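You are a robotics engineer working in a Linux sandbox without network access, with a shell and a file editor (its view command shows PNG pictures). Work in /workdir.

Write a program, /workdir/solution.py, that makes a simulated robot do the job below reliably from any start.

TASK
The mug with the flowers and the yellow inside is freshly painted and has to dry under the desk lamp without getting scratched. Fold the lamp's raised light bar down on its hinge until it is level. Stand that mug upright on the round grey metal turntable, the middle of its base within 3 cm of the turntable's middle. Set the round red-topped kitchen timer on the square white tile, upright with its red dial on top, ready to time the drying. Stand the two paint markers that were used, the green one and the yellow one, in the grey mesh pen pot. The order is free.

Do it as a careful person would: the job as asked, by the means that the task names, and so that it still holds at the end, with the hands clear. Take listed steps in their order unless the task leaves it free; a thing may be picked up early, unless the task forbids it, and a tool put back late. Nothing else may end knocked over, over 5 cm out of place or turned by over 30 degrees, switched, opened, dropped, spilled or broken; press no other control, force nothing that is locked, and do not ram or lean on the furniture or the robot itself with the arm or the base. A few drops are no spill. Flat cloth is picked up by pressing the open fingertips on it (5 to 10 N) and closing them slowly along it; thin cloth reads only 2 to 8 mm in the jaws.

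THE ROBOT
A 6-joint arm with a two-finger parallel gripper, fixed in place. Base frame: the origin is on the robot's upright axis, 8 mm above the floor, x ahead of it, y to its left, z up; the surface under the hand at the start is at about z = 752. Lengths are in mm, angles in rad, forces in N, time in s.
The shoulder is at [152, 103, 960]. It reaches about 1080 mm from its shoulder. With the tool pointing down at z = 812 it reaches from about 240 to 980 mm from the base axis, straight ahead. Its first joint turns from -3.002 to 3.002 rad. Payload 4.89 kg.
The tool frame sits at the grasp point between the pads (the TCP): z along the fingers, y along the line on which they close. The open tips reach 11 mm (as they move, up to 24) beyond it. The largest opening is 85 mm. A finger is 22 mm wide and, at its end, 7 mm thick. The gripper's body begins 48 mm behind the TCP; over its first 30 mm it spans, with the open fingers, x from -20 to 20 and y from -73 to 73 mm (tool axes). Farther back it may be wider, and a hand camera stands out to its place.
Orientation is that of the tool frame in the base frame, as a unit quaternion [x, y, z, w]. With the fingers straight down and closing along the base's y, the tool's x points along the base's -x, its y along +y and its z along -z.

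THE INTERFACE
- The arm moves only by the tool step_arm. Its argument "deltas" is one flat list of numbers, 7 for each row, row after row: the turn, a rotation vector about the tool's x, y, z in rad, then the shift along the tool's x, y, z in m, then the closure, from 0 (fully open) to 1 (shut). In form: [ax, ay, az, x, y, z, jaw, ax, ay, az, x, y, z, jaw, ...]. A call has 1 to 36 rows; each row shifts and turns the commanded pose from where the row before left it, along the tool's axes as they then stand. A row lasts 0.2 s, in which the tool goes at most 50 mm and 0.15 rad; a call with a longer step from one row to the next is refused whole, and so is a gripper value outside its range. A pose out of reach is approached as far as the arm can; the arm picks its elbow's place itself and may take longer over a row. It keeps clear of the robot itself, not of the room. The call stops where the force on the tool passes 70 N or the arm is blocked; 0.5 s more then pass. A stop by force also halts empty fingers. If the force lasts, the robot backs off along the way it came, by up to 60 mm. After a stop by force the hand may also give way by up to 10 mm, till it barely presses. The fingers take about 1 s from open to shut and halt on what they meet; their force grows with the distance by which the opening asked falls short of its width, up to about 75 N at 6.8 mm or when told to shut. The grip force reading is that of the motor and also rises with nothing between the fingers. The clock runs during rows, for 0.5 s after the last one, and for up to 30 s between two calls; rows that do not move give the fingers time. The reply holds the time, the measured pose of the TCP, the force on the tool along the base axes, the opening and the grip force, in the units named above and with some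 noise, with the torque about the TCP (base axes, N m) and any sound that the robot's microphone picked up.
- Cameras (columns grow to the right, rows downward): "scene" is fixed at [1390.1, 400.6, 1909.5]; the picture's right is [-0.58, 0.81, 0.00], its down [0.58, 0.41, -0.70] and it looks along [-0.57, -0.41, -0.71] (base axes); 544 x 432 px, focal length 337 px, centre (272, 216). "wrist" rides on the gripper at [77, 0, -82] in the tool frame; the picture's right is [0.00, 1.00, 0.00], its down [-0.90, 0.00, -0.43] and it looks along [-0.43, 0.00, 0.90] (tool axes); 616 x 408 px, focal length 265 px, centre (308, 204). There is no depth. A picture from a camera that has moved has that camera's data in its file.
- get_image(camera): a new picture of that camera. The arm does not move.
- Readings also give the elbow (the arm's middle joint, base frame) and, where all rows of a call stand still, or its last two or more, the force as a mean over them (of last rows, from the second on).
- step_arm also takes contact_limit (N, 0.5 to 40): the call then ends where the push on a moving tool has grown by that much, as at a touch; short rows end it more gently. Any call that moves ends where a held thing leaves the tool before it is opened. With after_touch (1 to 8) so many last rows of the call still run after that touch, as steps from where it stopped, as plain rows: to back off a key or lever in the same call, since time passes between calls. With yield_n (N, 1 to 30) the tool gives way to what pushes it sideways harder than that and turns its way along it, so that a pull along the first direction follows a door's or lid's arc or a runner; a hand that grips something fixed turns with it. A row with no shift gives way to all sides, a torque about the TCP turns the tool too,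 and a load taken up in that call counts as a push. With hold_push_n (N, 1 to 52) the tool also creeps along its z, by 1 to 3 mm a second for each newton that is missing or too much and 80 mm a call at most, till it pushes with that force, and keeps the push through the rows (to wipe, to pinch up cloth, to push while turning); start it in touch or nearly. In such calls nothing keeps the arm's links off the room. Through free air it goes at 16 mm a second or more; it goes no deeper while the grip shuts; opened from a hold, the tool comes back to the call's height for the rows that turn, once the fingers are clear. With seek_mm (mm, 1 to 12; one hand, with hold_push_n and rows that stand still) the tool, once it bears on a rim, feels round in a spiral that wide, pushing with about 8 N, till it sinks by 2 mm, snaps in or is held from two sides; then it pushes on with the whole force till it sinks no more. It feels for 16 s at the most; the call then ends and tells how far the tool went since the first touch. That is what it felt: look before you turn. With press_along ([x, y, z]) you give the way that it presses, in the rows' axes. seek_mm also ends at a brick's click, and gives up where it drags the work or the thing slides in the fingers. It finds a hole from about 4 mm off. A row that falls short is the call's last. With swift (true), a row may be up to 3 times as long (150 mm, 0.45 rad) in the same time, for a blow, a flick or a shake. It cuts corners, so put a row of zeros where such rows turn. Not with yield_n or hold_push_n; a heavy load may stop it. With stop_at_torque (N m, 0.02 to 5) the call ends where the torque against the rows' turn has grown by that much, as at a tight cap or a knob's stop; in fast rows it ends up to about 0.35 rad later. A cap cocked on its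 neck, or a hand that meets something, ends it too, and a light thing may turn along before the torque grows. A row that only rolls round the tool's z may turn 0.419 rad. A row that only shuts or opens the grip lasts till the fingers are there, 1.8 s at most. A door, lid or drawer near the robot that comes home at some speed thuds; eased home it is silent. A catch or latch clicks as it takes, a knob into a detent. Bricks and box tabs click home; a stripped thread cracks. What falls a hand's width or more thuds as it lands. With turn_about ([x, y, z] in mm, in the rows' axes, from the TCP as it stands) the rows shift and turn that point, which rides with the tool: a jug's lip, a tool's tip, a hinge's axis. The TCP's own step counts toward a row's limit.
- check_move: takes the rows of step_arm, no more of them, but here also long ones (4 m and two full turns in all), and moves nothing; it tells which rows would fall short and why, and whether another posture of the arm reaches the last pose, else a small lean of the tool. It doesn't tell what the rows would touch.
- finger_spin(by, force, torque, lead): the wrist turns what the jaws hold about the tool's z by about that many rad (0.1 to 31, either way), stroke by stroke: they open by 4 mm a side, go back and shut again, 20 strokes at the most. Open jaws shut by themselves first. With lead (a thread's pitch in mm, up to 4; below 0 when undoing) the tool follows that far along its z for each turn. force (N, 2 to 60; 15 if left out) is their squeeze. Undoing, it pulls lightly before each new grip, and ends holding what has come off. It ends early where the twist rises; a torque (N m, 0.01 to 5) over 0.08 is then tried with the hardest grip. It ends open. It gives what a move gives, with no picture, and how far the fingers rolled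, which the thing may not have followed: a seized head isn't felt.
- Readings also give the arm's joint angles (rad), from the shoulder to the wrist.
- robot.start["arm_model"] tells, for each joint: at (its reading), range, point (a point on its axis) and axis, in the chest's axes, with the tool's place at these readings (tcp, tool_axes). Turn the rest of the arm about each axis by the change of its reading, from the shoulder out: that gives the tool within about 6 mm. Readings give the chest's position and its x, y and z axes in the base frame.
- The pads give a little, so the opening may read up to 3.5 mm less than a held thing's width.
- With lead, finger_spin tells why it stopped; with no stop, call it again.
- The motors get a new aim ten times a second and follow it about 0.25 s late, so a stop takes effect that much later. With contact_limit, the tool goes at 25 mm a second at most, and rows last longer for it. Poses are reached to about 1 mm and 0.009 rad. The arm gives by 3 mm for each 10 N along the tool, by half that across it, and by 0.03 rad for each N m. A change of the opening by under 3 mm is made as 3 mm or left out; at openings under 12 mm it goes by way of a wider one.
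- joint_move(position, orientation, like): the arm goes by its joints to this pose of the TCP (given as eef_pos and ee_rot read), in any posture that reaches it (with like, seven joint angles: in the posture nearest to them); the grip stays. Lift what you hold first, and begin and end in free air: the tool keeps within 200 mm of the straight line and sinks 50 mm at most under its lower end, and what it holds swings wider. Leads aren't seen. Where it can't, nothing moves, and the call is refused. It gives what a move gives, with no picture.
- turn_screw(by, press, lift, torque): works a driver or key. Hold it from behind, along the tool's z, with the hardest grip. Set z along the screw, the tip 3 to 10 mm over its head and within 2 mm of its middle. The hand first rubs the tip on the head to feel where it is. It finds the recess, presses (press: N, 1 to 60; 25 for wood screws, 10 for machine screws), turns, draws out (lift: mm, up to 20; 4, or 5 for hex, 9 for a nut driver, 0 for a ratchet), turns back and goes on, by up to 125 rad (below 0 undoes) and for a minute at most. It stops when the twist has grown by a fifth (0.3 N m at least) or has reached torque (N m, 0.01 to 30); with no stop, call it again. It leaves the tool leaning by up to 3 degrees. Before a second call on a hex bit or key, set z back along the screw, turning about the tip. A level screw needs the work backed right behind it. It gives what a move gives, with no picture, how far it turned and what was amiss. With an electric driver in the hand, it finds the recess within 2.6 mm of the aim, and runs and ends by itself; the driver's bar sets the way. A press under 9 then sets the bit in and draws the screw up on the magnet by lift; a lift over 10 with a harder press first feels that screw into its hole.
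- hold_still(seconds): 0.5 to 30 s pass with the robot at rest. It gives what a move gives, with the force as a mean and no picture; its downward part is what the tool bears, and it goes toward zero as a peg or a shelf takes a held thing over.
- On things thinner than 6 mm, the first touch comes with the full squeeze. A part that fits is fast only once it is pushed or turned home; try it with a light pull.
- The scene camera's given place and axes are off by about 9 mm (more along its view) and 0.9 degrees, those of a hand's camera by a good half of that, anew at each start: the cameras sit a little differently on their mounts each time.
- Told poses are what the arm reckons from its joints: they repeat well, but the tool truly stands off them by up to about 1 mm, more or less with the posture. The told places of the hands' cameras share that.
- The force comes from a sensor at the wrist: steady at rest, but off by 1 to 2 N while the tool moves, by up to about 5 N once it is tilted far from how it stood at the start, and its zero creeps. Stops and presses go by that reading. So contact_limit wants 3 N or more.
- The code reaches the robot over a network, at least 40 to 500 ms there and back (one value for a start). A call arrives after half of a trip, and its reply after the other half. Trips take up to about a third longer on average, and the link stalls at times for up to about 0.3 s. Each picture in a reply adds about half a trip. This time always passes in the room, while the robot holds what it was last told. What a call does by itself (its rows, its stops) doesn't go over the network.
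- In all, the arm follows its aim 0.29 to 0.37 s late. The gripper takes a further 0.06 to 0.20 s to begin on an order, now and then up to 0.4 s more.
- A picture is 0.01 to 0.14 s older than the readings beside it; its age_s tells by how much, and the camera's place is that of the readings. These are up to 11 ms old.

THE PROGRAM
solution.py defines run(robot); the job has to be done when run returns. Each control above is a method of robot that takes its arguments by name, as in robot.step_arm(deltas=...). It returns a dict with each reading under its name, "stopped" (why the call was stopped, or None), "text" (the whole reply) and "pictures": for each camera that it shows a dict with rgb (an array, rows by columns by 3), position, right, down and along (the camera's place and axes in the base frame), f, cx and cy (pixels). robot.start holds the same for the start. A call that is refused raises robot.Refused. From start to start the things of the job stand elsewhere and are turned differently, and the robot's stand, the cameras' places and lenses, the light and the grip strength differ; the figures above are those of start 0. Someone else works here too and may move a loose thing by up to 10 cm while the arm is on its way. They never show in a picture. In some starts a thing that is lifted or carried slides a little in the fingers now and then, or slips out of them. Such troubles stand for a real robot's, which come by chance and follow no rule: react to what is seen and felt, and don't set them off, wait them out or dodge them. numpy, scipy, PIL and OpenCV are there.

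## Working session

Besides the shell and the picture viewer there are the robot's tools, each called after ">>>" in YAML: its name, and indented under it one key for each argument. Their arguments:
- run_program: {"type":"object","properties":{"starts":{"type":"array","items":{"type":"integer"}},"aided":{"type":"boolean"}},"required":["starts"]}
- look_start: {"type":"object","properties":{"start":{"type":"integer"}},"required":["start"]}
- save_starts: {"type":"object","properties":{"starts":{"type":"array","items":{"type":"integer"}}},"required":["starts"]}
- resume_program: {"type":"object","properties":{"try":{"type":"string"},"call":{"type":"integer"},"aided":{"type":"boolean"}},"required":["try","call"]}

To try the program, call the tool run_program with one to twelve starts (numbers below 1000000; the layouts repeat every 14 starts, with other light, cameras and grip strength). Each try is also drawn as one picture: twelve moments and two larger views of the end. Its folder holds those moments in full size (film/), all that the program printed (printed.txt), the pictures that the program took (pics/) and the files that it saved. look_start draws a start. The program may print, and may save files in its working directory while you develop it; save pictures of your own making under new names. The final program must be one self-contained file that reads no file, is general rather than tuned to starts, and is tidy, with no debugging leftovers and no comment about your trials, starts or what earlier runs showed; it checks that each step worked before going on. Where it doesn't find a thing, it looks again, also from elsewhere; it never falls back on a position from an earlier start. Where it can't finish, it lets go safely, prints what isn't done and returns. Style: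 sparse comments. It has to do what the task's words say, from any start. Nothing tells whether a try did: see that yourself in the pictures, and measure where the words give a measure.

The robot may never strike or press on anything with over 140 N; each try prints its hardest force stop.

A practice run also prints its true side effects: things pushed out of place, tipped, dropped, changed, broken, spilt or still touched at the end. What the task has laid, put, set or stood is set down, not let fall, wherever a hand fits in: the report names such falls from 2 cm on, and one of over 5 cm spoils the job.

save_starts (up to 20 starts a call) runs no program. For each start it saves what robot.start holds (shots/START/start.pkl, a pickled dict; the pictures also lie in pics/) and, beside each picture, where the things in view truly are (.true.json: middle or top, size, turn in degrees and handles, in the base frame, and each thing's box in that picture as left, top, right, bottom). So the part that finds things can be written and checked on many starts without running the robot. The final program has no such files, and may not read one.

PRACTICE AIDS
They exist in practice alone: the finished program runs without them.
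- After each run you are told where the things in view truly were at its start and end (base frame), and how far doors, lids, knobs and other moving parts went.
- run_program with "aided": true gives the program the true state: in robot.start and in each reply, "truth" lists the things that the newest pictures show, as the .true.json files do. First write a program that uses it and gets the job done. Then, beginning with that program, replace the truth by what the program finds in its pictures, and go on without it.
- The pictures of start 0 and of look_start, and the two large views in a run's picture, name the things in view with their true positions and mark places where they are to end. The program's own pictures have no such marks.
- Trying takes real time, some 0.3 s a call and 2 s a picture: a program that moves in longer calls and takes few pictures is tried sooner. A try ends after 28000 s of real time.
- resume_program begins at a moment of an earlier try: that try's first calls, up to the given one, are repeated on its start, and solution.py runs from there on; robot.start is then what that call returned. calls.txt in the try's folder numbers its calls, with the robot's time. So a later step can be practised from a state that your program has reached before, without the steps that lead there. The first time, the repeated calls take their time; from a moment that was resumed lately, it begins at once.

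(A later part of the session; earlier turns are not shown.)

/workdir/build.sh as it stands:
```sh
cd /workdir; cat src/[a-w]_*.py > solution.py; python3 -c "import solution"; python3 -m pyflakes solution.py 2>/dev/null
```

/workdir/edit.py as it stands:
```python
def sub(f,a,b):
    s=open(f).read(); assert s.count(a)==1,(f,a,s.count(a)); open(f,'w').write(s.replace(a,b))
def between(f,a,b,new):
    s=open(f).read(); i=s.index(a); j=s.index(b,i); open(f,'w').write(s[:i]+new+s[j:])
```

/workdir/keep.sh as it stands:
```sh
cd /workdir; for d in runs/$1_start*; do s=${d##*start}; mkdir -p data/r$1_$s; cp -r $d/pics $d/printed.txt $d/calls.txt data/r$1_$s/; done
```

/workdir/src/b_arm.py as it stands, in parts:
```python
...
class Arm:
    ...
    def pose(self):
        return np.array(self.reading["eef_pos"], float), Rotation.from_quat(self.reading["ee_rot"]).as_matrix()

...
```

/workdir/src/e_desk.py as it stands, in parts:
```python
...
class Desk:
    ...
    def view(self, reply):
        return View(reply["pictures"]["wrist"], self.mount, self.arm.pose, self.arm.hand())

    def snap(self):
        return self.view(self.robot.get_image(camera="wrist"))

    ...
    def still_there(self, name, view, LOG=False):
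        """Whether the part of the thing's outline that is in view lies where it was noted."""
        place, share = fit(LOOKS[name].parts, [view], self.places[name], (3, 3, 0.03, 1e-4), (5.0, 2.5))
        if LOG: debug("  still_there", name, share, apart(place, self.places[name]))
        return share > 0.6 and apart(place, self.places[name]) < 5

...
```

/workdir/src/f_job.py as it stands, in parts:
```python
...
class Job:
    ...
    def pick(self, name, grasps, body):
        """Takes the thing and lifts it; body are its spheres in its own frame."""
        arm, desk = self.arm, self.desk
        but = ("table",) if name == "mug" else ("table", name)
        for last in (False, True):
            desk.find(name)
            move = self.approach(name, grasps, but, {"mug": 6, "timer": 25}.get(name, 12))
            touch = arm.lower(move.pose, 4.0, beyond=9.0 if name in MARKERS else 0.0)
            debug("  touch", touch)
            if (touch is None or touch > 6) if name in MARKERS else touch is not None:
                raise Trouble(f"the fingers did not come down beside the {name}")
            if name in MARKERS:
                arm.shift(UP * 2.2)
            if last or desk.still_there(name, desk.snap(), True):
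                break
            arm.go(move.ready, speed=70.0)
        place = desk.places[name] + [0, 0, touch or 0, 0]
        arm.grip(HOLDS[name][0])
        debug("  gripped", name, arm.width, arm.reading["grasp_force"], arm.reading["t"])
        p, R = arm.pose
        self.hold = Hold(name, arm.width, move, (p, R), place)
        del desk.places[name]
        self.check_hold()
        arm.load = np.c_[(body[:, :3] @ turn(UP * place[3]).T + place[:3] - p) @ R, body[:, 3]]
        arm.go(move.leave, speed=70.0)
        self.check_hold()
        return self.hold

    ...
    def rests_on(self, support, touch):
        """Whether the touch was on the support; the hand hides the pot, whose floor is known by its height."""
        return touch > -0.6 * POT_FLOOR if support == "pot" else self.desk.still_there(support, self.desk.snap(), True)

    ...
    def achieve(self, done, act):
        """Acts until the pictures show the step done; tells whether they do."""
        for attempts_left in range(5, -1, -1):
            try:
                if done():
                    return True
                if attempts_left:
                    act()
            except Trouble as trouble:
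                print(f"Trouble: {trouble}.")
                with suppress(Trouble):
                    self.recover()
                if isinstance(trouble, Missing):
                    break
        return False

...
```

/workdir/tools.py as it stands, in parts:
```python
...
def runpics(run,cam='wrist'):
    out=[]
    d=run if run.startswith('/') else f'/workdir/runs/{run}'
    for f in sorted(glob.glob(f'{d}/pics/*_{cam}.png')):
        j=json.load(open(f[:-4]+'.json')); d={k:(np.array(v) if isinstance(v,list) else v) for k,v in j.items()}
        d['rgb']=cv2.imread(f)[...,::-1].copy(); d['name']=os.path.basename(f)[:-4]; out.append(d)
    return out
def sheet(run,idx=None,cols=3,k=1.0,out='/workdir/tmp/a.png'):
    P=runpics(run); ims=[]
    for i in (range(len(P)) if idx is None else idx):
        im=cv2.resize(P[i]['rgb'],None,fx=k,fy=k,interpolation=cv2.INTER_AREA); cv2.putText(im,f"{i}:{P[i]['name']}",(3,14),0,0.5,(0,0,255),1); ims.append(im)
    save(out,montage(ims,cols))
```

View /workdir/runs/023_start13/film.png

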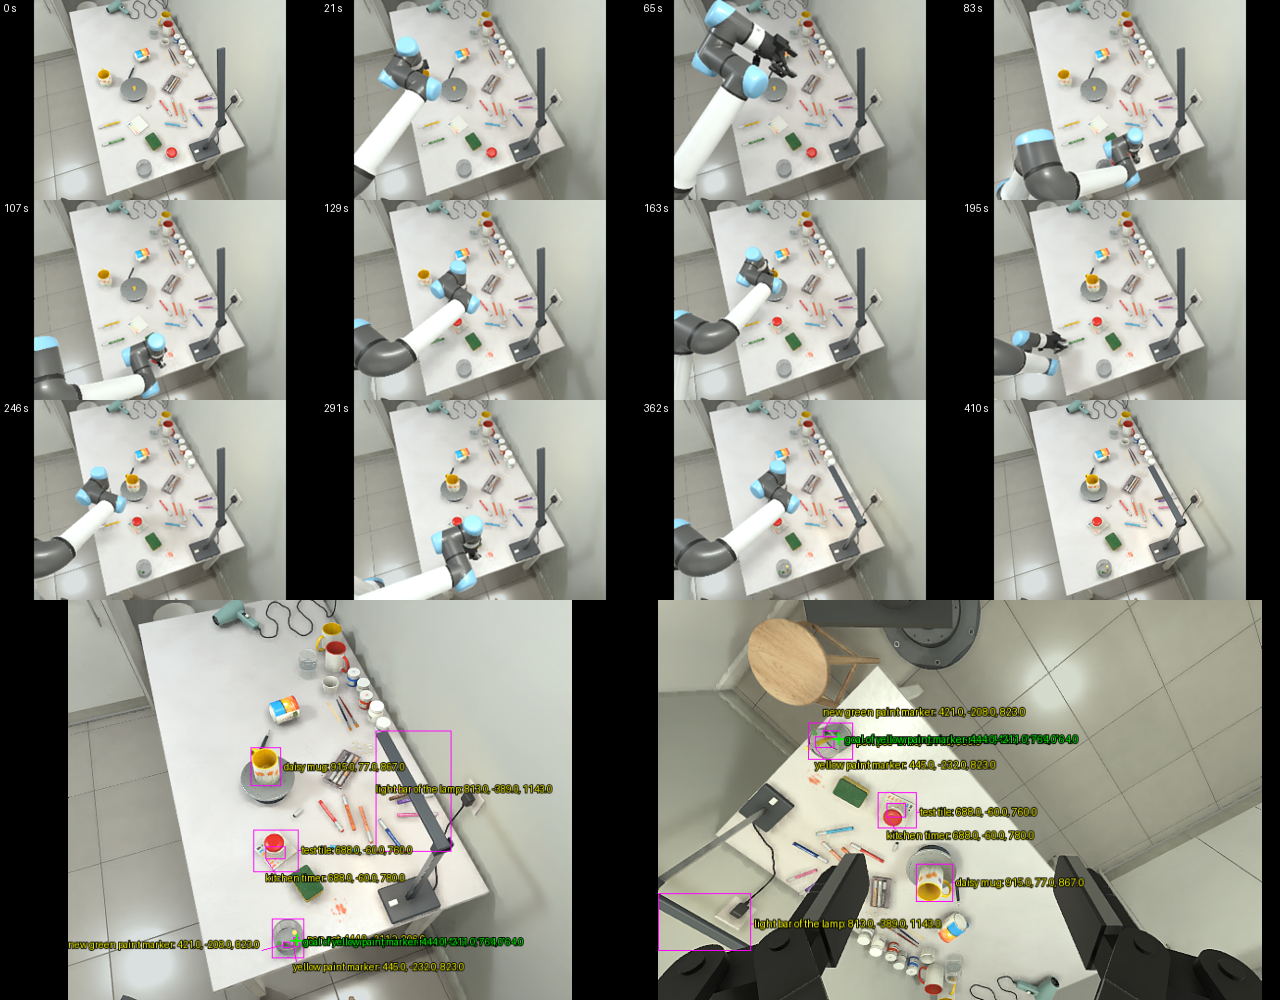

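```bash
cd /workdir && bash keep.sh 023; sed -n 38,50p runs/023_start10/printed.txt; echo; sed -n 64,76p runs/023_start10/printed.txt; echo ==11; sed -n 18,30p runs/023_start11/printed.txt; echo ==13; sed -n 18,30p runs/023_start13/printed.txt; echo == 6; sed -n 38,50p runs/023_start6/printed.txt; sed -n 64,76p runs/023_start6/printed.txt; echo == 12; sed -n 36,56p runs/023_start12/printed.txt; for d in runs/02[23]_*; do grep -A1 "^  touch" $d/printed.txt | grep still_there | tr '\n' ';'; echo; done
```

```text
  review mug [-1.9  -1.39  0.    0.  ] 0.99 0.96
  move mug 1.06 33.0 [830.98 556.44 847.27] [ -4.89  -0.   -24.06] 5.26
  still_there mug 0.98 0.44
  review mug [ 0.13 -0.42 -0.    0.09] 0.94 0.98
  touch None
  still_there mug 0.56 3.34
  still_there mug 0.94 0.28
  review mug [-0.11  0.29  0.    0.  ] 1.01 0.94
  move mug 1.07 33.0 [830.86 556.72 847.27] [ -4.89   0.   -24.06] 5.26
  still_there mug 0.98 0.55
  review mug [ 0.15 -0.53 -0.    0.09] 0.94 0.98
  touch None
  gripped mug 8.0 48.9 171.1

  review green marker [ 0.94  0.23 -0.   -0.  ] 1.1 1.0
  move green marker 0.0 34.0 [469.46 184.83 785.81] [-43.6    0.   -35.52] 31.18
  still_there green marker 0.95 1.22
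  review green marker [ 0.63 -1.11 -0.   -0.  ] 1.05 0.95
  touch 0.19
  still_there green marker 0.76 5.78
  still_there green marker 1.0 0.12
  review green marker [ 0.02 -0.12  0.   -0.  ] 1.1 1.0
  move green marker 0.0 34.0 [469.54 184.78 785.81] [-43.69  -0.   -35.52] 31.18
  still_there green marker 0.97 1.5
  review green marker [ 1.11 -1.13 -0.   -0.  ] 1.07 0.97
  touch 0.19
  gripped green marker 12.8 48.5 247.5
==11
  review timer [ 0.33  0.38 -0.    0.  ] 1.05 1.0
  move timer 0.0 85.0 [ 499.72 -125.95  780.08] [-14.15   0.     0.  ] 49.48
  still_there timer 1.0 0.46
  review timer [ 0.46  0.01 -0.   -0.  ] 1.02 1.0
  touch None
  still_there timer 0.0 0.0
  still_there timer 0.0 0.0
  review timer [ 78.59 -54.13  -0.     0.  ] 1.0 1.0
  move timer 0.0 85.0 [ 578.31 -180.08  780.08] [-17.3   0.    0. ] 36.37
  still_there timer 1.0 0.45
  review timer [-0.43  0.14 -0.   -0.  ] 1.03 1.0
  touch None
  gripped timer 61.6 55.0 105.8
==13
  review timer [ 1.11  1.51 -0.    0.  ] 1.01 0.98
  move timer 0.9 85.0 [ 583.51 -322.44  786.62] [-46.11   0.     0.  ] 24.63
  still_there timer 0.73 0.7
  review timer [ 0.39 -0.58 -0.   -0.  ] 0.98 0.73
  touch None
  still_there timer 0.0 0.0
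  still_there timer 0.0 0.0
  review timer [-75.23  62.91   0.     0.  ] 1.02 0.94
  move timer 0.45 85.0 [ 508.28 -259.54  786.62] [-35.64   0.     0.  ] 9.51
  still_there timer 0.81 0.64
  review timer [ 0.52 -0.34 -0.   -0.  ] 0.92 0.81
  touch None
  gripped timer 61.4 63.6 104.0
== 6
  review mug [-0.81 -0.3   0.    0.  ] 0.98 0.98
  move mug 0.79 33.0 [773.38 455.82 838.35] [  0.11  -0.   -17.19] 8.5
  still_there mug 1.0 2.55
  review mug [ 2.53 -0.01  0.    0.  ] 0.91 0.98
  touch None
  still_there mug 0.54 3.82
  still_there mug 1.0 0.23
  review mug [-0.21  0.07  0.    0.  ] 0.98 1.0
  move mug 0.79 33.0 [773.17 455.89 838.35] [  0.11  -0.   -17.19] 8.5
  still_there mug 0.95 2.51
  review mug [ 2.51 -0.04  0.    0.  ] 0.91 0.93
  touch None
  gripped mug 7.2 92.2 174.5
  review green marker [ 0.1   1.11 -0.    0.  ] 1.15 1.0
  move green marker 0.0 34.0 [491.94 188.56 777.1 ] [-40.14  -0.   -35.52] 31.18
  still_there green marker 0.97 3.56
  review green marker [ 2.44 -2.73 -0.   -0.  ] 1.1 1.0
  touch 1.7
  still_there green marker 0.89 6.92
  still_there green marker 1.0 0.5
  review green marker [ 0.29 -0.42 -0.    0.  ] 1.15 1.0
  move green marker 0.0 34.0 [492.22 188.12 777.1 ] [-40.12  -0.   -35.52] 31.18
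  still_there green marker 1.0 3.12
  review green marker [ 2.05 -2.44 -0.   -0.  ] 1.1 1.0
  touch 1.8
  gripped green marker 12.8 91.7 249.9
== 12
  review turntable [ 0.85  1.84 -0.   -0.  ] 0.97 0.92
  still_there mug 0.92 0.51
  review mug [-0.37 -0.34  0.    0.  ] 1.01 0.92
  move mug 0.83 33.0 [835.57 439.04 846.49] [ -4.89   0.   -17.19] 8.5
  still_there mug 0.98 0.73
  review mug [ 0.3  -0.66 -0.    0.  ] 0.94 0.98
  touch None
  still_there mug 0.85 1.57
  gripped mug 7.2 24.8 129.4
  move turntable 0.26 33.0 [887.79 193.85 908.9 ] [  9.87   0.01 -16.81] 90.0
  still_there turntable 1.0 1.29
  review turntable [ 0.81 -1.03  0.   -0.  ] 0.76 1.0
  put touch 8.2 6.4 [1.1, -0.3, -1.9]
  still_there turntable 0.88 0.93
  still_there mug 0.69 5.07
  review mug [ 5.25  3.74 -8.22  0.19] 0.97 0.94
  still_there turntable 0.83 0.13
  review turntable None 0.36 0.94
stands_on mug 6.23
  still_there pot 0.73 1.45
  review pot [ 0.95 -1.12  0.   -0.  ] 1.12 0.77
  still_there timer 0.77 0.96;  still_there mug 0.89 0.59;  still_there green marker 0.89 0.32;  still_there yellow marker 0.92 0.85;
  still_there timer 0.83 1.87;  still_there mug 0.5 3.47;  still_there green marker 0.89 5.41;  still_there yellow marker 0.95 3.9;
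  still_there timer 0.83 0.71;  still_there mug 0.82 0.75;  still_there green marker 0.89 1.86;  still_there yellow marker 0.95 2.3;
  still_there timer 0.83 1.28;  still_there mug 0.72 1.81;  still_there green marker 0.54 5.39;  still_there yellow marker 0.89 3.79;
  still_there timer 0.83 1.62;  still_there mug 0.56 3.34;  still_there green marker 0.76 5.78;  still_there yellow marker 0.89 3.44;
  still_there timer 0.0 0.0;  still_there mug 0.67 2.23;  still_there green marker 0.81 5.12;  still_there yellow marker 0.95 3.73;
  still_there timer 0.85 2.04;  still_there mug 0.85 1.57;  still_there green marker 0.46 6.92;  still_there yellow marker 0.89 4.48;
  still_there timer 0.0 0.0;  still_there mug 0.93 0.63;  still_there green marker 0.84 3.2;  still_there yellow marker 0.89 2.78;
  still_there timer 0.88 1.97;  still_there mug 0.54 3.82;  still_there green marker 0.89 6.92;  still_there yellow marker 0.95 4.77;
  still_there timer 0.83 0.95;  still_there mug 0.85 0.78;  still_there green marker 0.86 2.17;  still_there yellow marker 0.92 1.41;
```

```bash
cd /workdir && cat dev.py; ls runs/023_start12 runs/023_start12/pics | head -30; head -20 runs/023_start12/printed.txt
```

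```text
import sys,glob,time
from tools import *
src=''.join(open(f).read() for f in sorted(glob.glob('/workdir/src/[a-w]_*.py')))
exec(compile(src,'all','exec'))
NOM_AXES=np.array([[0,1,0],[-0.9029,0,-0.4299],[-0.4299,0,0.9029]]).T
def toolpose(p):
    A=np.array([p['right'],p['down'],p['along']]).T; R=A@NOM_AXES.T
    return p['position']-R@CAMERA_AT,R
def mkviews(run,width=85):
    mount=np.zeros(6)
    return [View(p,mount,toolpose(p),hand_spheres(width)) for p in runpics(run)]
RUNS={s:(f'009_start{s}' if s in(2,5) else f'010_start{s}')+'/../'+(f'009_start{s}' if s in(2,5) else f'010_start{s}') for s in range(1,15)}
def data(s):
    run=f'/workdir/data/s{s}'
    P=runpics(run); mount=np.zeros(6); f=f'/workdir/tmp/mount{s}.npy'
    if os.path.exists(f): mount[:]=np.load(f)
    V=[View(p,mount,toolpose(p),hand_spheres(85)) for p in P]
    T=truth(s); t={}
    c=lambda n: np.array(T[n].get('centre',T[n].get('top')),float)
    zt=t['table']=T['test tile']['foot_top_z'][0]
    h=np.radians(T['daisy mug']['yaw']+180)
    t['mug']=np.r_[at_height(c('daisy mug')-21*heading(h),zt),h]
    t['wheel']=np.r_[at_height(c('middle of the banding wheel'),zt),0]
    t['timer']=np.r_[at_height(c('kitchen timer'),zt),0]
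    t['pot']=np.r_[at_height(c('pen pot'),zt),0]
    t['tile']=np.r_[at_height(c('test tile'),zt),np.radians(T['test tile']['yaw'])]
    for k,n in (('green','new green paint marker'),('yellow','yellow paint marker')): t[k]=np.r_[at_height(c(n),zt),np.radians(T[n]['yaw']+90)]
    L=T['light bar of the lamp']; t['lamp']=np.r_[at_height(L['pivot'],zt),bearing(np.cross(UP,L['axis']))]
    t['lamp'][3]=bearing(c('middle of the banding wheel')-np.array(L['pivot']))-np.radians(28.5)
    return V,t
runs/023_start12:
calls.txt
film
film.png
pics
printed.txt
solution.py

runs/023_start12/pics:
000_scene.json
000_scene.png
000_wrist.json
000_wrist.png
003_wrist.json
003_wrist.png
007_wrist.json
007_wrist.png
010_wrist.json
010_wrist.png
014_wrist.json
014_wrist.png
017_wrist.json
017_wrist.png
022_wrist.json
022_wrist.png
025_wrist.json
025_wrist.png
029_wrist.json
029_wrist.png
033_wrist.json
table 759.4 [759.99 758.8 ] True
table 759.99 [759.99 758.89 759.31 760.69 760.3 ] True
survey turntable [891.65 153.45 759.98   0.  ] 0.99
survey pot [524.81 -43.91 759.98  -0.  ] 1.01
survey tile [720.75  -7.04 759.99   0.57] 1.01
survey timer [ 642.92 -283.29  759.99    0.  ] 1.0
survey mug [831.29 401.13 759.98   0.79] 1.0
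survey green marker [527.22 107.99 759.99  -0.83] 0.99
survey yellow marker [616.17 188.64 759.99  -0.83] 0.93
survey lamp [ 701.05 -408.07  759.99    0.74] 1.02
survey sponge [ 618.11 -109.74  759.98    1.  ] 0.97
  still_there lamp 0.9 0.73
  review lamp [ 0.61  0.42  0.   -0.  ] 1.05 0.9
lamp [ 701.3  -407.25  760.66] [42.54 60.  ]
  still_there tile 1.0 0.65
  review tile [ 0.18  0.62 -0.   -0.  ] 1.11 1.0
  still_there timer 1.0 3.03
  review timer [-0.35  3.02 -0.   -0.  ] 0.88 1.0
  move timer 0.45 85.0 [ 642.57 -280.26  790.23] [-32.16   0.     0.  ] 29.66
  still_there timer 0.83 1.42
```

```bash
cd /workdir && cat > src/w_debug.py <<'E'


np.set_printoptions(suppress=True, linewidth=200)


def debug(*items):
    with open("log.txt", "a") as f:
        print(*(np.round(x, 2) if isinstance(x, (float, np.ndarray, np.floating)) else x for x in items), file=f)


def dump(tag, view, place, n=[0]):
    import pickle
    n[0] += 1
    picture = dict(rgb=view.rgb, position=view.told_eye, right=view.told_axes[:, 0], down=view.told_axes[:, 1],
                   along=view.told_axes[:, 2], f=view.f, cx=view.centre[0] + 0.5, cy=view.centre[1] + 0.5)
    pickle.dump((tag, picture, view.mount.copy(), view.pose, view.hidden, place), open(f"glance{n[0]:02d}.pkl", "wb"))
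    return view
E
python3 - <<'E'
from edit import *
f='src/f_job.py'
sub(f,"desk.still_there(name, desk.snap(), True)","desk.still_there(name, dump(name, desk.snap(), desk.places[name]), True)")
sub(f,"self.desk.still_there(support, self.desk.snap(), True)","self.desk.still_there(support, dump(support, self.desk.snap(), self.desk.places[support]), True)")
sub(f,'''                print(f"Trouble: {trouble}.")
''','''                print(f"Trouble: {trouble}.")
                debug("TROUBLE", trouble, self.arm.reading["t"], self.arm.width, self.arm.pose[0])
''')
E
bash build.sh
```

```text
(no output)
```

>>> run_program:
  starts: [14,15,16,17,18,19,20,21,22,23,24,25]

```text
start 14: the program ran to its end; ended at 403 s after 215 calls; force stops 0; side effects: none; picture: runs/024_start14/film.png
truly, at the start (base frame, mm): light bar of the lamp middle [792.0, -369.0, 1280.0], turned to 60.0 degrees (shut 0.0, open 60.0); daisy mug middle [924.0, 400.0, 800.0], turned -136.0 degrees; middle of the banding wheel top [904.0, 141.0, 814.0], turned -136.0 degrees; kitchen timer middle [660.0, -301.0, 769.0], turned -103.0 degrees; test tile middle [743.0, 37.0, 755.0], turned 32.0 degrees; new green paint marker middle [542.0, 82.0, 758.0], turned -136.0 degrees; pen pot middle [464.0, -149.0, 801.0], turned 88.0 degrees; yellow paint marker middle [627.0, 166.0, 758.0], turned -136.0 degrees
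truly, at the end (base frame, mm): light bar of the lamp middle [851.0, -310.0, 1137.0], turned to -0.0 degrees (shut 0.0, open 60.0); daisy mug middle [919.0, 163.0, 862.0], turned -114.0 degrees; kitchen timer middle [743.0, 36.0, 775.0], turned -78.0 degrees; test tile middle [744.0, 37.0, 755.0], turned 32.0 degrees; new green paint marker middle [464.0, -172.0, 818.0], turned -69.0 degrees; pen pot middle [464.0, -149.0, 801.0], turned 88.0 degrees; yellow paint marker middle [449.0, -133.0, 818.0], turned -72.0 degrees
truly, parts that move: light bar of the lamp turns from 0 (shut) to 60 (open) degrees: 60 at the start, 0 to 60 on the way, -0 at the end; dial turns from 0 (shut) to 355 (open) degrees: 0 at the start, 0 to 0.2 on the way, 0.2 at the end; wheel head turns from 0 (shut) to 360 (open) degrees: -0 at the start, -0.2 to 0.6 on the way, -0.1 at the end; lamp switch turns from -10 (shut) to 10 (open) degrees: 10 at the start, 10 to 10 on the way, 10 at the end
Done.

start 15: the program ran to its end; ended at 414 s after 224 calls; force stops 0; side effects: none; picture: runs/024_start15/film.png
truly, at the start (base frame, mm): light bar of the lamp middle [755.0, -363.0, 1298.0], turned to 60.0 degrees (shut 0.0, open 60.0); daisy mug middle [882.0, 418.0, 818.0], turned -139.0 degrees; middle of the banding wheel top [895.0, 140.0, 832.0], turned -139.0 degrees; kitchen timer middle [477.0, -36.0, 787.0], turned 16.0 degrees; test tile middle [749.0, -28.0, 773.0], turned -131.0 degrees; new green paint marker middle [529.0, 101.0, 776.0], turned -139.0 degrees; pen pot middle [677.0, 64.0, 819.0], turned -58.0 degrees; yellow paint marker middle [619.0, 180.0, 776.0], turned -139.0 degrees
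truly, at the end (base frame, mm): light bar of the lamp middle [817.0, -308.0, 1156.0], turned to 0.2 degrees (shut 0.0, open 60.0); daisy mug middle [908.0, 162.0, 880.0], turned -115.0 degrees; kitchen timer middle [750.0, -28.0, 793.0], turned 19.0 degrees; test tile middle [750.0, -28.0, 773.0], turned -131.0 degrees; new green paint marker middle [654.0, 74.0, 836.0], turned -143.0 degrees; pen pot middle [677.0, 64.0, 819.0], turned -58.0 degrees; yellow paint marker middle [692.0, 49.0, 836.0], turned -24.0 degrees
truly, parts that move: light bar of the lamp turns from 0 (shut) to 60 (open) degrees: 60 at the start, 0.2 to 60 on the way, 0.2 at the end; dial turns from 0 (shut) to 355 (open) degrees: 0 at the start, 0 to 0 on the way, 0 at the end; lamp switch turns from -10 (shut) to 10 (open) degrees: 10 at the start, 10 to 10 on the way, 10 at the end; wheel head turns from 0 (shut) to 360 (open) degrees: -0 at the start, -0.8 to -0 on the way, -0.8 at the end
Done.

start 16: the program ran to its end; ended at 456 s after 225 calls; force stops 0; side effects: none; picture: runs/024_start16/film.png
truly, at the start (base frame, mm): light bar of the lamp middle [788.0, -408.0, 1292.0], turned to 60.0 degrees (shut 0.0, open 60.0); daisy mug middle [980.0, 393.0, 812.0], turned -139.0 degrees; middle of the banding wheel top [930.0, 94.0, 826.0], turned -139.0 degrees; kitchen timer middle [560.0, -308.0, 781.0], turned 59.0 degrees; test tile middle [759.0, -81.0, 767.0], turned -108.0 degrees; new green paint marker middle [565.0, 57.0, 770.0], turned -139.0 degrees; pen pot middle [477.0, 34.0, 813.0], turned -137.0 degrees; yellow paint marker middle [655.0, 136.0, 770.0], turned -139.0 degrees
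truly, at the end (base frame, mm): light bar of the lamp middle [850.0, -353.0, 1149.0], turned to -0.0 degrees (shut 0.0, open 60.0); daisy mug middle [953.0, 100.0, 874.0], turned -159.0 degrees; middle of the banding wheel top [930.0, 94.0, 826.0], turned -140.0 degrees; kitchen timer middle [760.0, -81.0, 787.0], turned 82.0 degrees; test tile middle [759.0, -81.0, 767.0], turned -108.0 degrees; new green paint marker middle [470.0, 12.0, 830.0], turned -89.0 degrees; pen pot middle [477.0, 34.0, 813.0], turned -137.0 degrees; yellow paint marker middle [489.0, 53.0, 830.0], turned -140.0 degrees
truly, parts that move: light bar of the lamp turns from 0 (shut) to 60 (open) degrees: 60 at the start, -0 to 60 on the way, -0 at the end; dial turns from 0 (shut) to 355 (open) degrees: 0 at the start, 0 to 0 on the way, 0 at the end; wheel head turns from 0 (shut) to 360 (open) degrees: -0 at the start, -1.3 to -0 on the way, -1.3 at the end; lamp switch turns from -10 (shut) to 10 (open) degrees: 10 at the start, 10 to 10 on the way, 10 at the end
Done.

start 17: the program ran to its end; ended at 399 s after 215 calls; force stops 0; side effects: none; picture: runs/024_start17/film.png
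truly, at the start (base frame, mm): light bar of the lamp middle [807.0, -273.0, 1288.0], turned to 60.0 degrees (shut 0.0, open 60.0); daisy mug middle [686.0, 436.0, 807.0], turned -130.0 degrees; middle of the banding wheel top [870.0, 246.0, 821.0], turned -130.0 degrees; kitchen timer middle [490.0, 55.0, 776.0], turned 13.0 degrees; test tile middle [717.0, 91.0, 762.0], turned -137.0 degrees; new green paint marker middle [515.0, 152.0, 765.0], turned -130.0 degrees; pen pot middle [404.0, -29.0, 808.0], turned -140.0 degrees; yellow paint marker middle [592.0, 244.0, 765.0], turned -130.0 degrees
truly, at the end (base frame, mm): light bar of the lamp middle [859.0, -208.0, 1145.0], turned to 0.0 degrees (shut 0.0, open 60.0); daisy mug middle [881.0, 269.0, 869.0], turned -108.0 degrees; middle of the banding wheel top [870.0, 246.0, 821.0], turned -131.0 degrees; kitchen timer middle [718.0, 91.0, 782.0], turned 22.0 degrees; test tile middle [717.0, 91.0, 762.0], turned -137.0 degrees; new green paint marker middle [400.0, -50.0, 825.0], turned -82.0 degrees; pen pot middle [404.0, -29.0, 808.0], turned -140.0 degrees; yellow paint marker middle [395.0, -9.0, 825.0], turned -82.0 degrees
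truly, parts that move: light bar of the lamp turns from 0 (shut) to 60 (open) degrees: 60 at the start, 0 to 60 on the way, 0 at the end; dial turns from 0 (shut) to 355 (open) degrees: 0 at the start, 0 to 0.1 on the way, 0.1 at the end; lamp switch turns from -10 (shut) to 10 (open) degrees: 10 at the start, 10 to 10 on the way, 10 at the end; wheel head turns from 0 (shut) to 360 (open) degrees: -0 at the start, -0.9 to -0 on the way, -0.9 at the end
Done.

start 18: the program ran to its end; ended at 409 s after 214 calls; force stops 0; side effects: none; picture: runs/024_start18/film.png
truly, at the start (base frame, mm): light bar of the lamp middle [748.0, -327.0, 1291.0], turned to 60.0 degrees (shut 0.0, open 60.0); daisy mug middle [754.0, 409.0, 811.0], turned -135.0 degrees; middle of the banding wheel top [860.0, 183.0, 825.0], turned -135.0 degrees; kitchen timer middle [540.0, -238.0, 780.0], turned 33.0 degrees; test tile middle [658.0, 65.0, 766.0], turned 5.0 degrees; new green paint marker middle [497.0, 124.0, 769.0], turned -135.0 degrees; pen pot middle [451.0, 19.0, 812.0], turned 29.0 degrees; yellow paint marker middle [583.0, 208.0, 769.0], turned -135.0 degrees
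truly, at the end (base frame, mm): light bar of the lamp middle [807.0, -268.0, 1150.0], turned to 0.5 degrees (shut 0.0, open 60.0); daisy mug middle [872.0, 206.0, 873.0], turned -110.0 degrees; kitchen timer middle [658.0, 65.0, 786.0], turned 63.0 degrees; test tile middle [658.0, 65.0, 766.0], turned 5.0 degrees; new green paint marker middle [430.0, 7.0, 829.0], turned -86.0 degrees; pen pot middle [451.0, 19.0, 812.0], turned 29.0 degrees; yellow paint marker middle [452.0, -3.0, 829.0], turned -69.0 degrees
truly, parts that move: light bar of the lamp turns from 0 (shut) to 60 (open) degrees: 60 at the start, 0.5 to 60 on the way, 0.5 at the end; dial turns from 0 (shut) to 355 (open) degrees: 0 at the start, 0 to 0 on the way, 0 at the end; lamp switch turns from -10 (shut) to 10 (open) degrees: 10 at the start, 10 to 10 on the way, 10 at the end; wheel head turns from 0 (shut) to 360 (open) degrees: -0 at the start, -0.4 to 0.4 on the way, 0.4 at the end
Done.

start 19: the program ran to its end; ended at 550 s after 307 calls; force stops 0; side effects: none; picture: runs/024_start19/film.png
truly, at the start (base frame, mm): light bar of the lamp middle [756.0, -291.0, 1281.0], turned to 60.0 degrees (shut 0.0, open 60.0); daisy mug middle [874.0, 504.0, 801.0], turned -133.0 degrees; middle of the banding wheel top [844.0, 224.0, 815.0], turned -133.0 degrees; kitchen timer middle [582.0, -281.0, 770.0], turned -47.0 degrees; test tile middle [698.0, 144.0, 756.0], turned 153.0 degrees; new green paint marker middle [484.0, 148.0, 759.0], turned -133.0 degrees; pen pot middle [341.0, 101.0, 802.0], turned -147.0 degrees; yellow paint marker middle [566.0, 236.0, 759.0], turned -133.0 degrees
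truly, at the end (base frame, mm): light bar of the lamp middle [812.0, -228.0, 1138.0], turned to -0.0 degrees (shut 0.0, open 60.0); daisy mug middle [854.0, 247.0, 863.0], turned -109.0 degrees; kitchen timer middle [699.0, 145.0, 776.0], turned -45.0 degrees; test tile middle [698.0, 144.0, 756.0], turned 153.0 degrees; new green paint marker middle [333.0, 79.0, 819.0], turned -94.0 degrees; pen pot middle [341.0, 101.0, 802.0], turned -147.0 degrees; yellow paint marker middle [337.0, 121.0, 819.0], turned -94.0 degrees
truly, parts that move: light bar of the lamp turns from 0 (shut) to 60 (open) degrees: 60 at the start, -0 to 60 on the way, -0 at the end; dial turns from 0 (shut) to 355 (open) degrees: 0 at the start, 0 to 0.4 on the way, 0.4 at the end; lamp switch turns from -10 (shut) to 10 (open) degrees: 10 at the start, 10 to 10 on the way, 10 at the end; wheel head turns from 0 (shut) to 360 (open) degrees: -0 at the start, -0.4 to -0 on the way, -0.4 at the end
Trouble: the yellow marker is not to be seen.
Trouble: the yellow marker is not to be seen.
Not done: the yellow marker in the pen pot.

start 20: the program ran to its end; ended at 487 s after 284 calls; force stops 0; side effects: sponge was pushed out of place; picture: runs/024_start20/film.png
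truly, at the start (base frame, mm): light bar of the lamp middle [828.0, -277.0, 1282.0], turned to 60.0 degrees (shut 0.0, open 60.0); daisy mug middle [786.0, 433.0, 801.0], turned -130.0 degrees; middle of the banding wheel top [893.0, 241.0, 815.0], turned -130.0 degrees; kitchen timer middle [599.0, -227.0, 771.0], turned -99.0 degrees; test tile middle [719.0, 86.0, 756.0], turned 41.0 degrees; new green paint marker middle [537.0, 148.0, 760.0], turned -130.0 degrees; pen pot middle [390.0, 56.0, 802.0], turned -4.0 degrees; yellow paint marker middle [615.0, 240.0, 760.0], turned -130.0 degrees
truly, at the end (base frame, mm): light bar of the lamp middle [882.0, -213.0, 1139.0], turned to -0.0 degrees (shut 0.0, open 60.0); daisy mug middle [903.0, 263.0, 863.0], turned -108.0 degrees; kitchen timer middle [721.0, 89.0, 777.0], turned -65.0 degrees; test tile middle [720.0, 89.0, 756.0], turned 41.0 degrees; new green paint marker middle [381.0, 36.0, 819.0], turned -89.0 degrees; pen pot middle [390.0, 56.0, 802.0], turned -4.0 degrees; yellow paint marker middle [384.0, 75.0, 819.0], turned -90.0 degrees
truly, parts that move: light bar of the lamp turns from 0 (shut) to 60 (open) degrees: 60 at the start, -0 to 60 on the way, -0 at the end; dial turns from 0 (shut) to 355 (open) degrees: 0 at the start, 0 to 0.6 on the way, 0.5 at the end; wheel head turns from 0 (shut) to 360 (open) degrees: -0 at the start, -0 to 0.9 on the way, 0.9 at the end; lamp switch turns from -10 (shut) to 10 (open) degrees: 10 at the start, 10 to 10 on the way, 10 at the end
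Trouble: the timer did not come to stand on the tile.
Done.

start 21: the program ran to its end; ended at 409 s after 224 calls; force stops 0; side effects: none; picture: runs/024_start21/film.png
truly, at the start (base frame, mm): light bar of the lamp middle [771.0, -354.0, 1280.0], turned to 60.0 degrees (shut 0.0, open 60.0); daisy mug middle [790.0, 360.0, 800.0], turned -133.0 degrees; middle of the banding wheel top [860.0, 161.0, 814.0], turned -133.0 degrees; kitchen timer middle [493.0, -187.0, 769.0], turned -100.0 degrees; test tile middle [656.0, 43.0, 755.0], turned -145.0 degrees; new green paint marker middle [501.0, 85.0, 758.0], turned -133.0 degrees; pen pot middle [387.0, -69.0, 801.0], turned 106.0 degrees; yellow paint marker middle [582.0, 173.0, 758.0], turned -133.0 degrees
truly, at the end (base frame, mm): light bar of the lamp middle [827.0, -292.0, 1137.0], turned to -0.0 degrees (shut 0.0, open 60.0); daisy mug middle [871.0, 183.0, 862.0], turned -111.0 degrees; kitchen timer middle [656.0, 44.0, 775.0], turned -76.0 degrees; test tile middle [656.0, 43.0, 755.0], turned -145.0 degrees; new green paint marker middle [384.0, -91.0, 818.0], turned -79.0 degrees; pen pot middle [387.0, -69.0, 801.0], turned 106.0 degrees; yellow paint marker middle [374.0, -50.0, 818.0], turned -79.0 degrees
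truly, parts that move: light bar of the lamp turns from 0 (shut) to 60 (open) degrees: 60 at the start, -0 to 60 on the way, -0 at the end; dial turns from 0 (shut) to 355 (open) degrees: 0 at the start, 0 to 0 on the way, 0 at the end; lamp switch turns from -10 (shut) to 10 (open) degrees: 10 at the start, 10 to 10 on the way, 10 at the end; wheel head turns from 0 (shut) to 360 (open) degrees: -0 at the start, -0.1 to 0.2 on the way, -0.1 at the end
Done.

start 22: the program ran to its end; ended at 432 s after 243 calls; force stops 0; side effects: none; picture: runs/024_start22/film.png
truly, at the start (base frame, mm): light bar of the lamp middle [763.0, -426.0, 1294.0], turned to 60.0 degrees (shut 0.0, open 60.0); daisy mug middle [794.0, 303.0, 813.0], turned -142.0 degrees; middle of the banding wheel top [929.0, 69.0, 827.0], turned -142.0 degrees; kitchen timer middle [498.0, -244.0, 783.0], turned -105.0 degrees; test tile middle [745.0, -16.0, 768.0], turned -104.0 degrees; new green paint marker middle [562.0, 49.0, 772.0], turned -142.0 degrees; pen pot middle [380.0, -106.0, 814.0], turned 99.0 degrees; yellow paint marker middle [656.0, 124.0, 772.0], turned -142.0 degrees
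truly, at the end (base frame, mm): light bar of the lamp middle [828.0, -374.0, 1152.0], turned to 0.3 degrees (shut 0.0, open 60.0); daisy mug middle [944.0, 89.0, 875.0], turned -123.0 degrees; middle of the banding wheel top [929.0, 69.0, 827.0], turned -141.0 degrees; kitchen timer middle [746.0, -16.0, 789.0], turned -80.0 degrees; test tile middle [745.0, -16.0, 768.0], turned -104.0 degrees; new green paint marker middle [358.0, -98.0, 831.0], turned -77.0 degrees; pen pot middle [380.0, -106.0, 814.0], turned 99.0 degrees; yellow paint marker middle [375.0, -85.0, 831.0], turned -93.0 degrees
truly, parts that move: light bar of the lamp turns from 0 (shut) to 60 (open) degrees: 60 at the start, 0.3 to 60 on the way, 0.3 at the end; dial turns from 0 (shut) to 355 (open) degrees: 0 at the start, 0 to 0 on the way, 0 at the end; wheel head turns from 0 (shut) to 360 (open) degrees: -0 at the start, -0 to 0.8 on the way, 0.3 at the end; lamp switch turns from -10 (shut) to 10 (open) degrees: 10 at the start, 10 to 10 on the way, 10 at the end
Done.

start 23: the program ran to its end; ended at 401 s after 244 calls; force stops 0; side effects: none; picture: runs/024_start23/film.png
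truly, at the start (base frame, mm): light bar of the lamp middle [767.0, -324.0, 1297.0], turned to 60.0 degrees (shut 0.0, open 60.0); daisy mug middle [853.0, 495.0, 817.0], turned -134.0 degrees; middle of the banding wheel top [864.0, 189.0, 831.0], turned -134.0 degrees; kitchen timer middle [685.0, -193.0, 786.0], turned 140.0 degrees; test tile middle [703.0, 64.0, 772.0], turned -39.0 degrees; new green paint marker middle [503.0, 119.0, 775.0], turned -134.0 degrees; pen pot middle [403.0, 3.0, 818.0], turned -83.0 degrees; yellow paint marker middle [586.0, 206.0, 775.0], turned -134.0 degrees
truly, at the end (base frame, mm): light bar of the lamp middle [823.0, -264.0, 1157.0], turned to 0.8 degrees (shut 0.0, open 60.0); daisy mug middle [875.0, 212.0, 879.0], turned -109.0 degrees; middle of the banding wheel top [864.0, 189.0, 831.0], turned -135.0 degrees; kitchen timer middle [704.0, 65.0, 792.0], turned 161.0 degrees; test tile middle [703.0, 65.0, 772.0], turned -39.0 degrees; new green paint marker middle [384.0, -12.0, 835.0], turned -84.0 degrees; pen pot middle [403.0, 3.0, 818.0], turned -83.0 degrees; yellow paint marker middle [403.0, 24.0, 835.0], turned -102.0 degrees
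truly, parts that move: light bar of the lamp turns from 0 (shut) to 60 (open) degrees: 60 at the start, 0.8 to 60 on the way, 0.8 at the end; dial turns from 0 (shut) to 355 (open) degrees: 0 at the start, 0 to 0.2 on the way, 0.2 at the end; lamp switch turns from -10 (shut) to 10 (open) degrees: 10 at the start, 10 to 10 on the way, 10 at the end; wheel head turns from 0 (shut) to 360 (open) degrees: -0 at the start, -1 to -0 on the way, -1 at the end
Done.

start 24: the program ran to its end; ended at 356 s after 214 calls; force stops 0; side effects: none; picture: runs/024_start24/film.png
truly, at the start (base frame, mm): light bar of the lamp middle [777.0, -299.0, 1289.0], turned to 60.0 degrees (shut 0.0, open 60.0); daisy mug middle [841.0, 534.0, 809.0], turned -134.0 degrees; middle of the banding wheel top [873.0, 214.0, 823.0], turned -134.0 degrees; kitchen timer middle [448.0, -129.0, 778.0], turned 22.0 degrees; test tile middle [743.0, 34.0, 764.0], turned -126.0 degrees; new green paint marker middle [513.0, 144.0, 767.0], turned -134.0 degrees; pen pot middle [387.0, 13.0, 810.0], turned -85.0 degrees; yellow paint marker middle [595.0, 230.0, 767.0], turned -134.0 degrees
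truly, at the end (base frame, mm): light bar of the lamp middle [834.0, -239.0, 1146.0], turned to -0.0 degrees (shut 0.0, open 60.0); daisy mug middle [884.0, 237.0, 871.0], turned -110.0 degrees; middle of the banding wheel top [873.0, 214.0, 823.0], turned -134.0 degrees; kitchen timer middle [743.0, 34.0, 784.0], turned 42.0 degrees; test tile middle [743.0, 34.0, 764.0], turned -126.0 degrees; pen pot middle [387.0, 13.0, 810.0], turned -85.0 degrees; yellow paint marker middle [389.0, -9.0, 827.0], turned -69.0 degrees
truly, parts that move: light bar of the lamp turns from 0 (shut) to 60 (open) degrees: 60 at the start, -0 to 60 on the way, -0 at the end; dial turns from 0 (shut) to 355 (open) degrees: 0 at the start, 0 to 0.1 on the way, 0.1 at the end; lamp switch turns from -10 (shut) to 10 (open) degrees: 10 at the start, 10 to 10 on the way, 10 at the end; wheel head turns from 0 (shut) to 360 (open) degrees: -0 at the start, -0 to 0.1 on the way, 0.1 at the end
Done.

start 25: the program ran to its end; ended at 506 s after 273 calls; force stops 0; side effects: none; picture: runs/024_start25/film.png
truly, at the start (base frame, mm): light bar of the lamp middle [802.0, -272.0, 1279.0], turned to 60.0 degrees (shut 0.0, open 60.0); daisy mug middle [925.0, 446.0, 799.0], turned -131.0 degrees; middle of the banding wheel top [871.0, 245.0, 813.0], turned -131.0 degrees; kitchen timer middle [499.0, -126.0, 768.0], turned 6.0 degrees; test tile middle [717.0, 126.0, 754.0], turned -54.0 degrees; new green paint marker middle [515.0, 156.0, 757.0], turned -131.0 degrees; pen pot middle [485.0, 41.0, 800.0], turned 25.0 degrees; yellow paint marker middle [593.0, 247.0, 757.0], turned -131.0 degrees
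truly, at the end (base frame, mm): light bar of the lamp middle [856.0, -208.0, 1136.0], turned to -0.0 degrees (shut 0.0, open 60.0); daisy mug middle [881.0, 268.0, 861.0], turned -111.0 degrees; kitchen timer middle [718.0, 127.0, 774.0], turned 34.0 degrees; test tile middle [717.0, 126.0, 754.0], turned -54.0 degrees; new green paint marker middle [478.0, 61.0, 817.0], turned -89.0 degrees; pen pot middle [485.0, 41.0, 800.0], turned 25.0 degrees; yellow paint marker middle [479.0, 20.0, 817.0], turned -90.0 degrees
truly, parts that move: light bar of the lamp turns from 0 (shut) to 60 (open) degrees: 60 at the start, -0 to 60 on the way, -0 at the end; dial turns from 0 (shut) to 355 (open) degrees: 0 at the start, 0 to 0 on the way, 0 at the end; lamp switch turns from -10 (shut) to 10 (open) degrees: 10 at the start, 10 to 10 on the way, 10 at the end; wheel head turns from 0 (shut) to 360 (open) degrees: -0 at the start, -0.8 to -0 on the way, -0.8 at the end
Trouble: the tile does not stay where it is.
Done.
```

```bash
cd /workdir && cat > keep.sh <<'E'
cd /workdir; for d in runs/$1_start*; do s=${d##*start}; mkdir -p data/r$1_$s; cp -r $d/pics $d/*.txt data/r$1_$s/; cp $d/*.pkl data/r$1_$s/ 2>/dev/null; done
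E
bash keep.sh 024; ls runs/024_start20; find runs/024_start20 -name log.txt | head; cat $(find runs/024_start20 -name log.txt) | head -90
```

```text
calls.txt
film
film.png
glance01.pkl
glance02.pkl
glance03.pkl
glance04.pkl
glance05.pkl
glance06.pkl
glance07.pkl
log.txt
pics
printed.txt
solution.py
runs/024_start20/log.txt
table 752.69 [752.9  752.49] True
table 752.89 [752.89 752.52 752.78 754.92 754.28] True
survey turntable [892.86 240.15 752.89   0.  ] 1.0
survey pot [389.48  55.21 752.89   0.  ] 1.01
survey tile [718.31  84.81 752.89   0.72] 1.06
survey timer [ 598.05 -228.89  752.89    0.  ] 0.98
survey mug [772.48 416.93 752.89   0.87] 0.97
survey green marker [536.73 147.96 752.89  -0.7 ] 1.03
survey yellow marker [614.16 239.35 752.9   -0.7 ] 0.98
survey lamp [ 774.76 -342.1   752.89    0.87] 1.05
survey sponge [654.47 -56.95 752.89   1.13] 0.98
  still_there lamp 0.9 0.97
  review lamp [-0.6   0.78  0.   -0.  ] 1.05 0.9
lamp [ 774.45 -341.21  752.9 ] [50.04 59.9 ]
  still_there tile 1.0 0.24
  review tile [ 0.17  0.18 -0.    0.  ] 1.13 1.0
  still_there timer 1.0 1.06
  review timer [ 0.21  1.06 -0.   -0.  ] 0.97 1.0
  move timer 0.0 85.0 [ 598.26 -227.83  783.14] [-20.85   0.     0.  ] 49.48
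  still_there timer 0.98 0.8
  review timer [ 0.76 -0.23 -0.    0.  ] 0.91 0.98
  touch None
  still_there timer 0.91 2.29
  gripped timer 61.6 50.2 82.0
  move tile 0.48 85.0 [719.09  84.99 789.4 ] [ 6.75  0.06 -0.34] 34.0
  still_there tile 1.0 3.47
  review tile [1.03 3.32 0.   0.  ] 1.11 1.0
  put touch 30.9 61.2 [-0.3, -0.7, 0.8]
  move tile 0.48 85.0 [719.09  84.99 789.4 ] [ 6.75  0.06 -0.34] 34.0
  still_there tile 0.97 3.73
  review tile [1.35 3.51 0.   0.  ] 1.1 0.97
  put touch 30.8 61.2 [0.4, -0.1, 0.7]
  move tile 0.48 85.0 [719.09  84.99 789.4 ] [ 6.75  0.06 -0.34] 34.0
  still_there tile 0.97 3.69
  review tile [1.26 3.48 0.   0.  ] 1.11 0.97
  put touch 30.8 61.2 [0.0, -0.3, 0.1]
TROUBLE the timer did not come to stand on the tile 117.3 61.2 [718.7  85.8 847.2]
  MOVED sponge [-3.46 94.41  0.    1.19] 0.98 0.8
  still_there tile 1.0 3.62
  review tile [ 1.42  3.33  0.   -0.  ] 1.1 1.0
  still_there timer 1.0 1.91
  review timer [ 0.67 -1.81  0.    0.  ] 0.97 1.0
  move timer 0.0 85.0 [ 599.53 -229.64  783.14] [-20.96   0.     0.  ] 49.48
  still_there timer 0.98 0.74
  review timer [ 0.73  0.12 -0.   -0.  ] 0.91 1.0
  touch None
  still_there timer 1.0 2.3
  gripped timer 61.2 48.4 149.1
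  move tile 0.94 85.0 [719.8   88.91 788.7 ] [15.59 -0.18 -0.27] 20.25
  still_there tile 1.0 0.04
  review tile [-0.    0.06  0.    0.  ] 1.15 1.0
  put touch 3.2 61.2 [0.4, -0.8, 0.9]
  still_there tile 0.88 3.56
  still_there timer 0.98 0.99
  review timer [-0.41 -0.64 -3.2  -0.64] 1.01 1.0
  still_there tile 1.0 0.29
  review tile None 0.28 1.0
stands_on timer 0.56
  still_there turntable 1.0 1.0
  review turntable [ 0.56  0.82  0.   -0.  ] 1.03 1.0
  still_there mug 0.9 0.64
  review mug [ 0.51 -0.21  0.    0.  ] 0.98 0.9
  move mug 0.79 33.0 [774.28 455.22 839.39] [  0.11  -0.   -17.19] 8.5
  still_there mug 0.86 1.17
  review mug [-0.43 -1.06  0.01  0.09] 0.91 0.87
  touch None
  still_there mug 0.52 2.92
  still_there mug 0.96 0.4
  review mug [-0.2   0.28  0.    0.  ] 0.98 0.85
  move mug 0.79 33.0 [774.09 455.5  839.39] [  0.11   0.   -17.19] 8.5
  still_there mug 0.86 1.55
  review mug [ 0.06 -1.55  0.01  0.09] 0.9 0.87
  touch None
  gripped mug 6.8 86.6 215.2
  move turntable 0.26 33.0 [884.27 278.79 901.9 ] [ 15.09   0.   -17.14] 90.0
  still_there turntable 1.0 0.76
  review turntable [-0.15 -0.74  0.   -0.  ] 0.78 1.0
  put touch -0.2 6.8 [0.0, 0.7, -2.4]
  still_there turntable 0.93 1.12
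  still_there mug 0.94 4.58
  review mug [3.58 2.74 0.15 0.17] 0.93 0.96
  still_there turntable 0.96 0.22
  review turntable None 0.43 0.96
stands_on mug 4.6
  still_there pot 0.85 0.64
  review pot [-0.24  0.6   0.   -0.  ] 1.16 0.88
  still_there green marker 1.0 1.66
  review green marker [ 1.38 -0.95 -0.   -0.  ] 1.13 1.0
  move green marker 0.0 34.0 [491.87 186.04 778.14] [-40.17   0.   -35.52] 31.18
  still_there green marker 0.95 1.6
```

View /workdir/runs/024_start20/film.png

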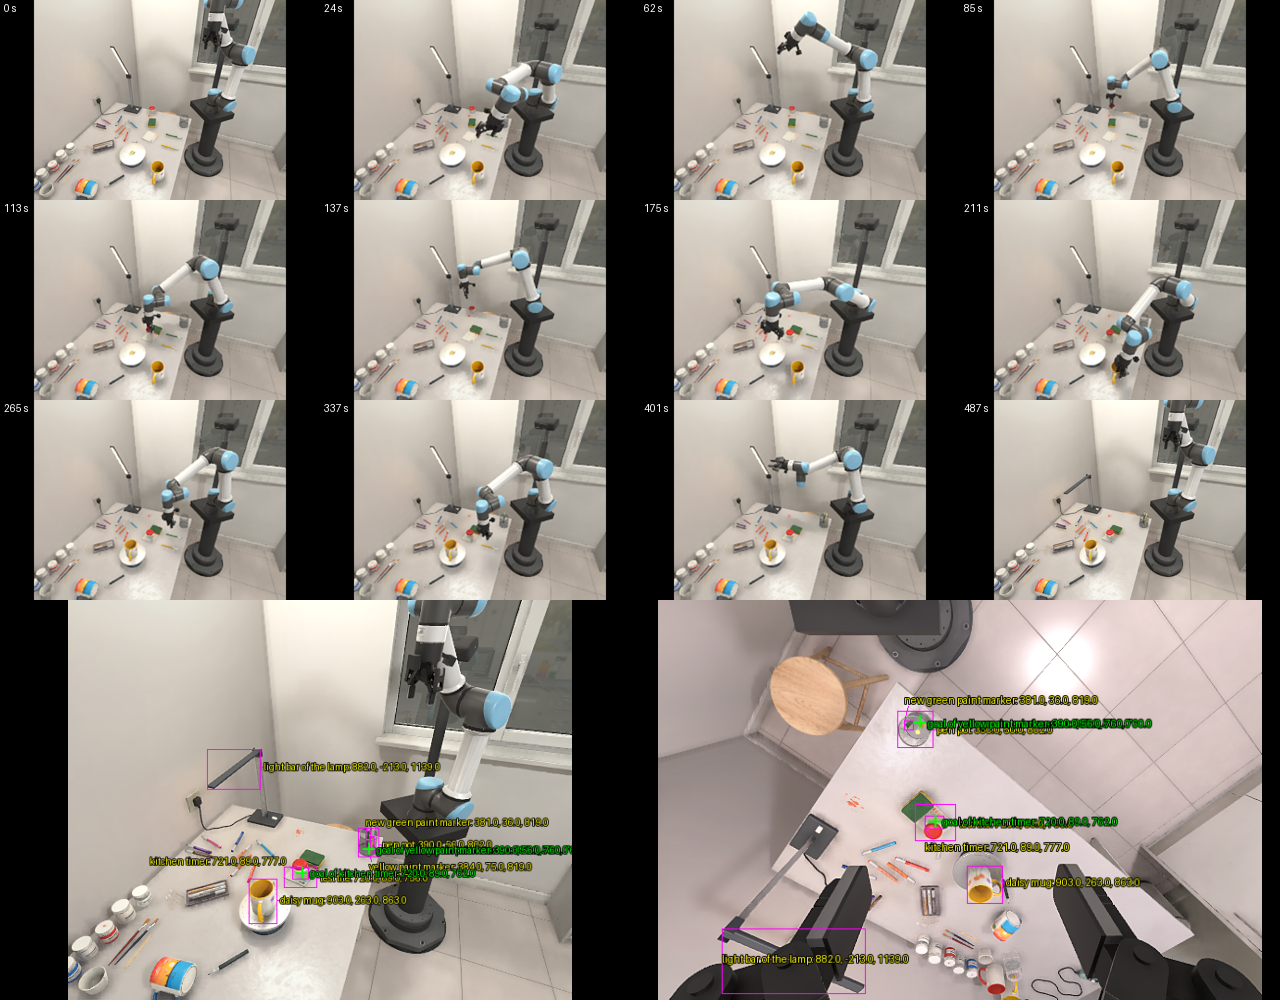

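```bash
cd /workdir && python3 -c "
from tools import *
P=runpics('024_start20'); print([p['name'] for p in P][:24])
sheet('024_start20',[13,14,15,16,18,19],2)"; sed -n 44,75p runs/024_start20/calls.txt
```

```text
['000_wrist', '003_wrist', '007_wrist', '010_wrist', '014_wrist', '017_wrist', '022_wrist', '025_wrist', '029_wrist', '033_wrist', '037_wrist', '040_wrist', '044_wrist', '048_wrist', '052_wrist', '058_wrist', '067_wrist', '075_wrist', '091_wrist', '095_wrist', '098_wrist', '102_wrist', '108_wrist', '113_wrist']
44 85.0 s step_arm
45 85.2 s check_move
46 89.3 s step_arm
47 89.4 s get_image
48 93.1 s step_arm
49 95.3 s step_arm
50 96.4 s step_arm
51 97.8 s step_arm
52 97.8 s check_move
53 99.2 s step_arm
54 99.2 s get_image
55 102.8 s step_arm
56 105.1 s step_arm
57 106.2 s step_arm
58 107.5 s step_arm
59 107.6 s check_move
60 109.0 s step_arm
61 109.0 s get_image
62 112.7 s step_arm
63 114.8 s step_arm
64 115.9 s step_arm
65 117.3 s step_arm
66 117.3 s check_move
67 121.3 s step_arm
68 124.4 s step_arm
69 125.5 s step_arm
70 127.0 s step_arm
71 130.0 s step_arm
72 130.0 s check_move
73 133.0 s step_arm
74 133.1 s get_image
75 134.5 s check_move
```

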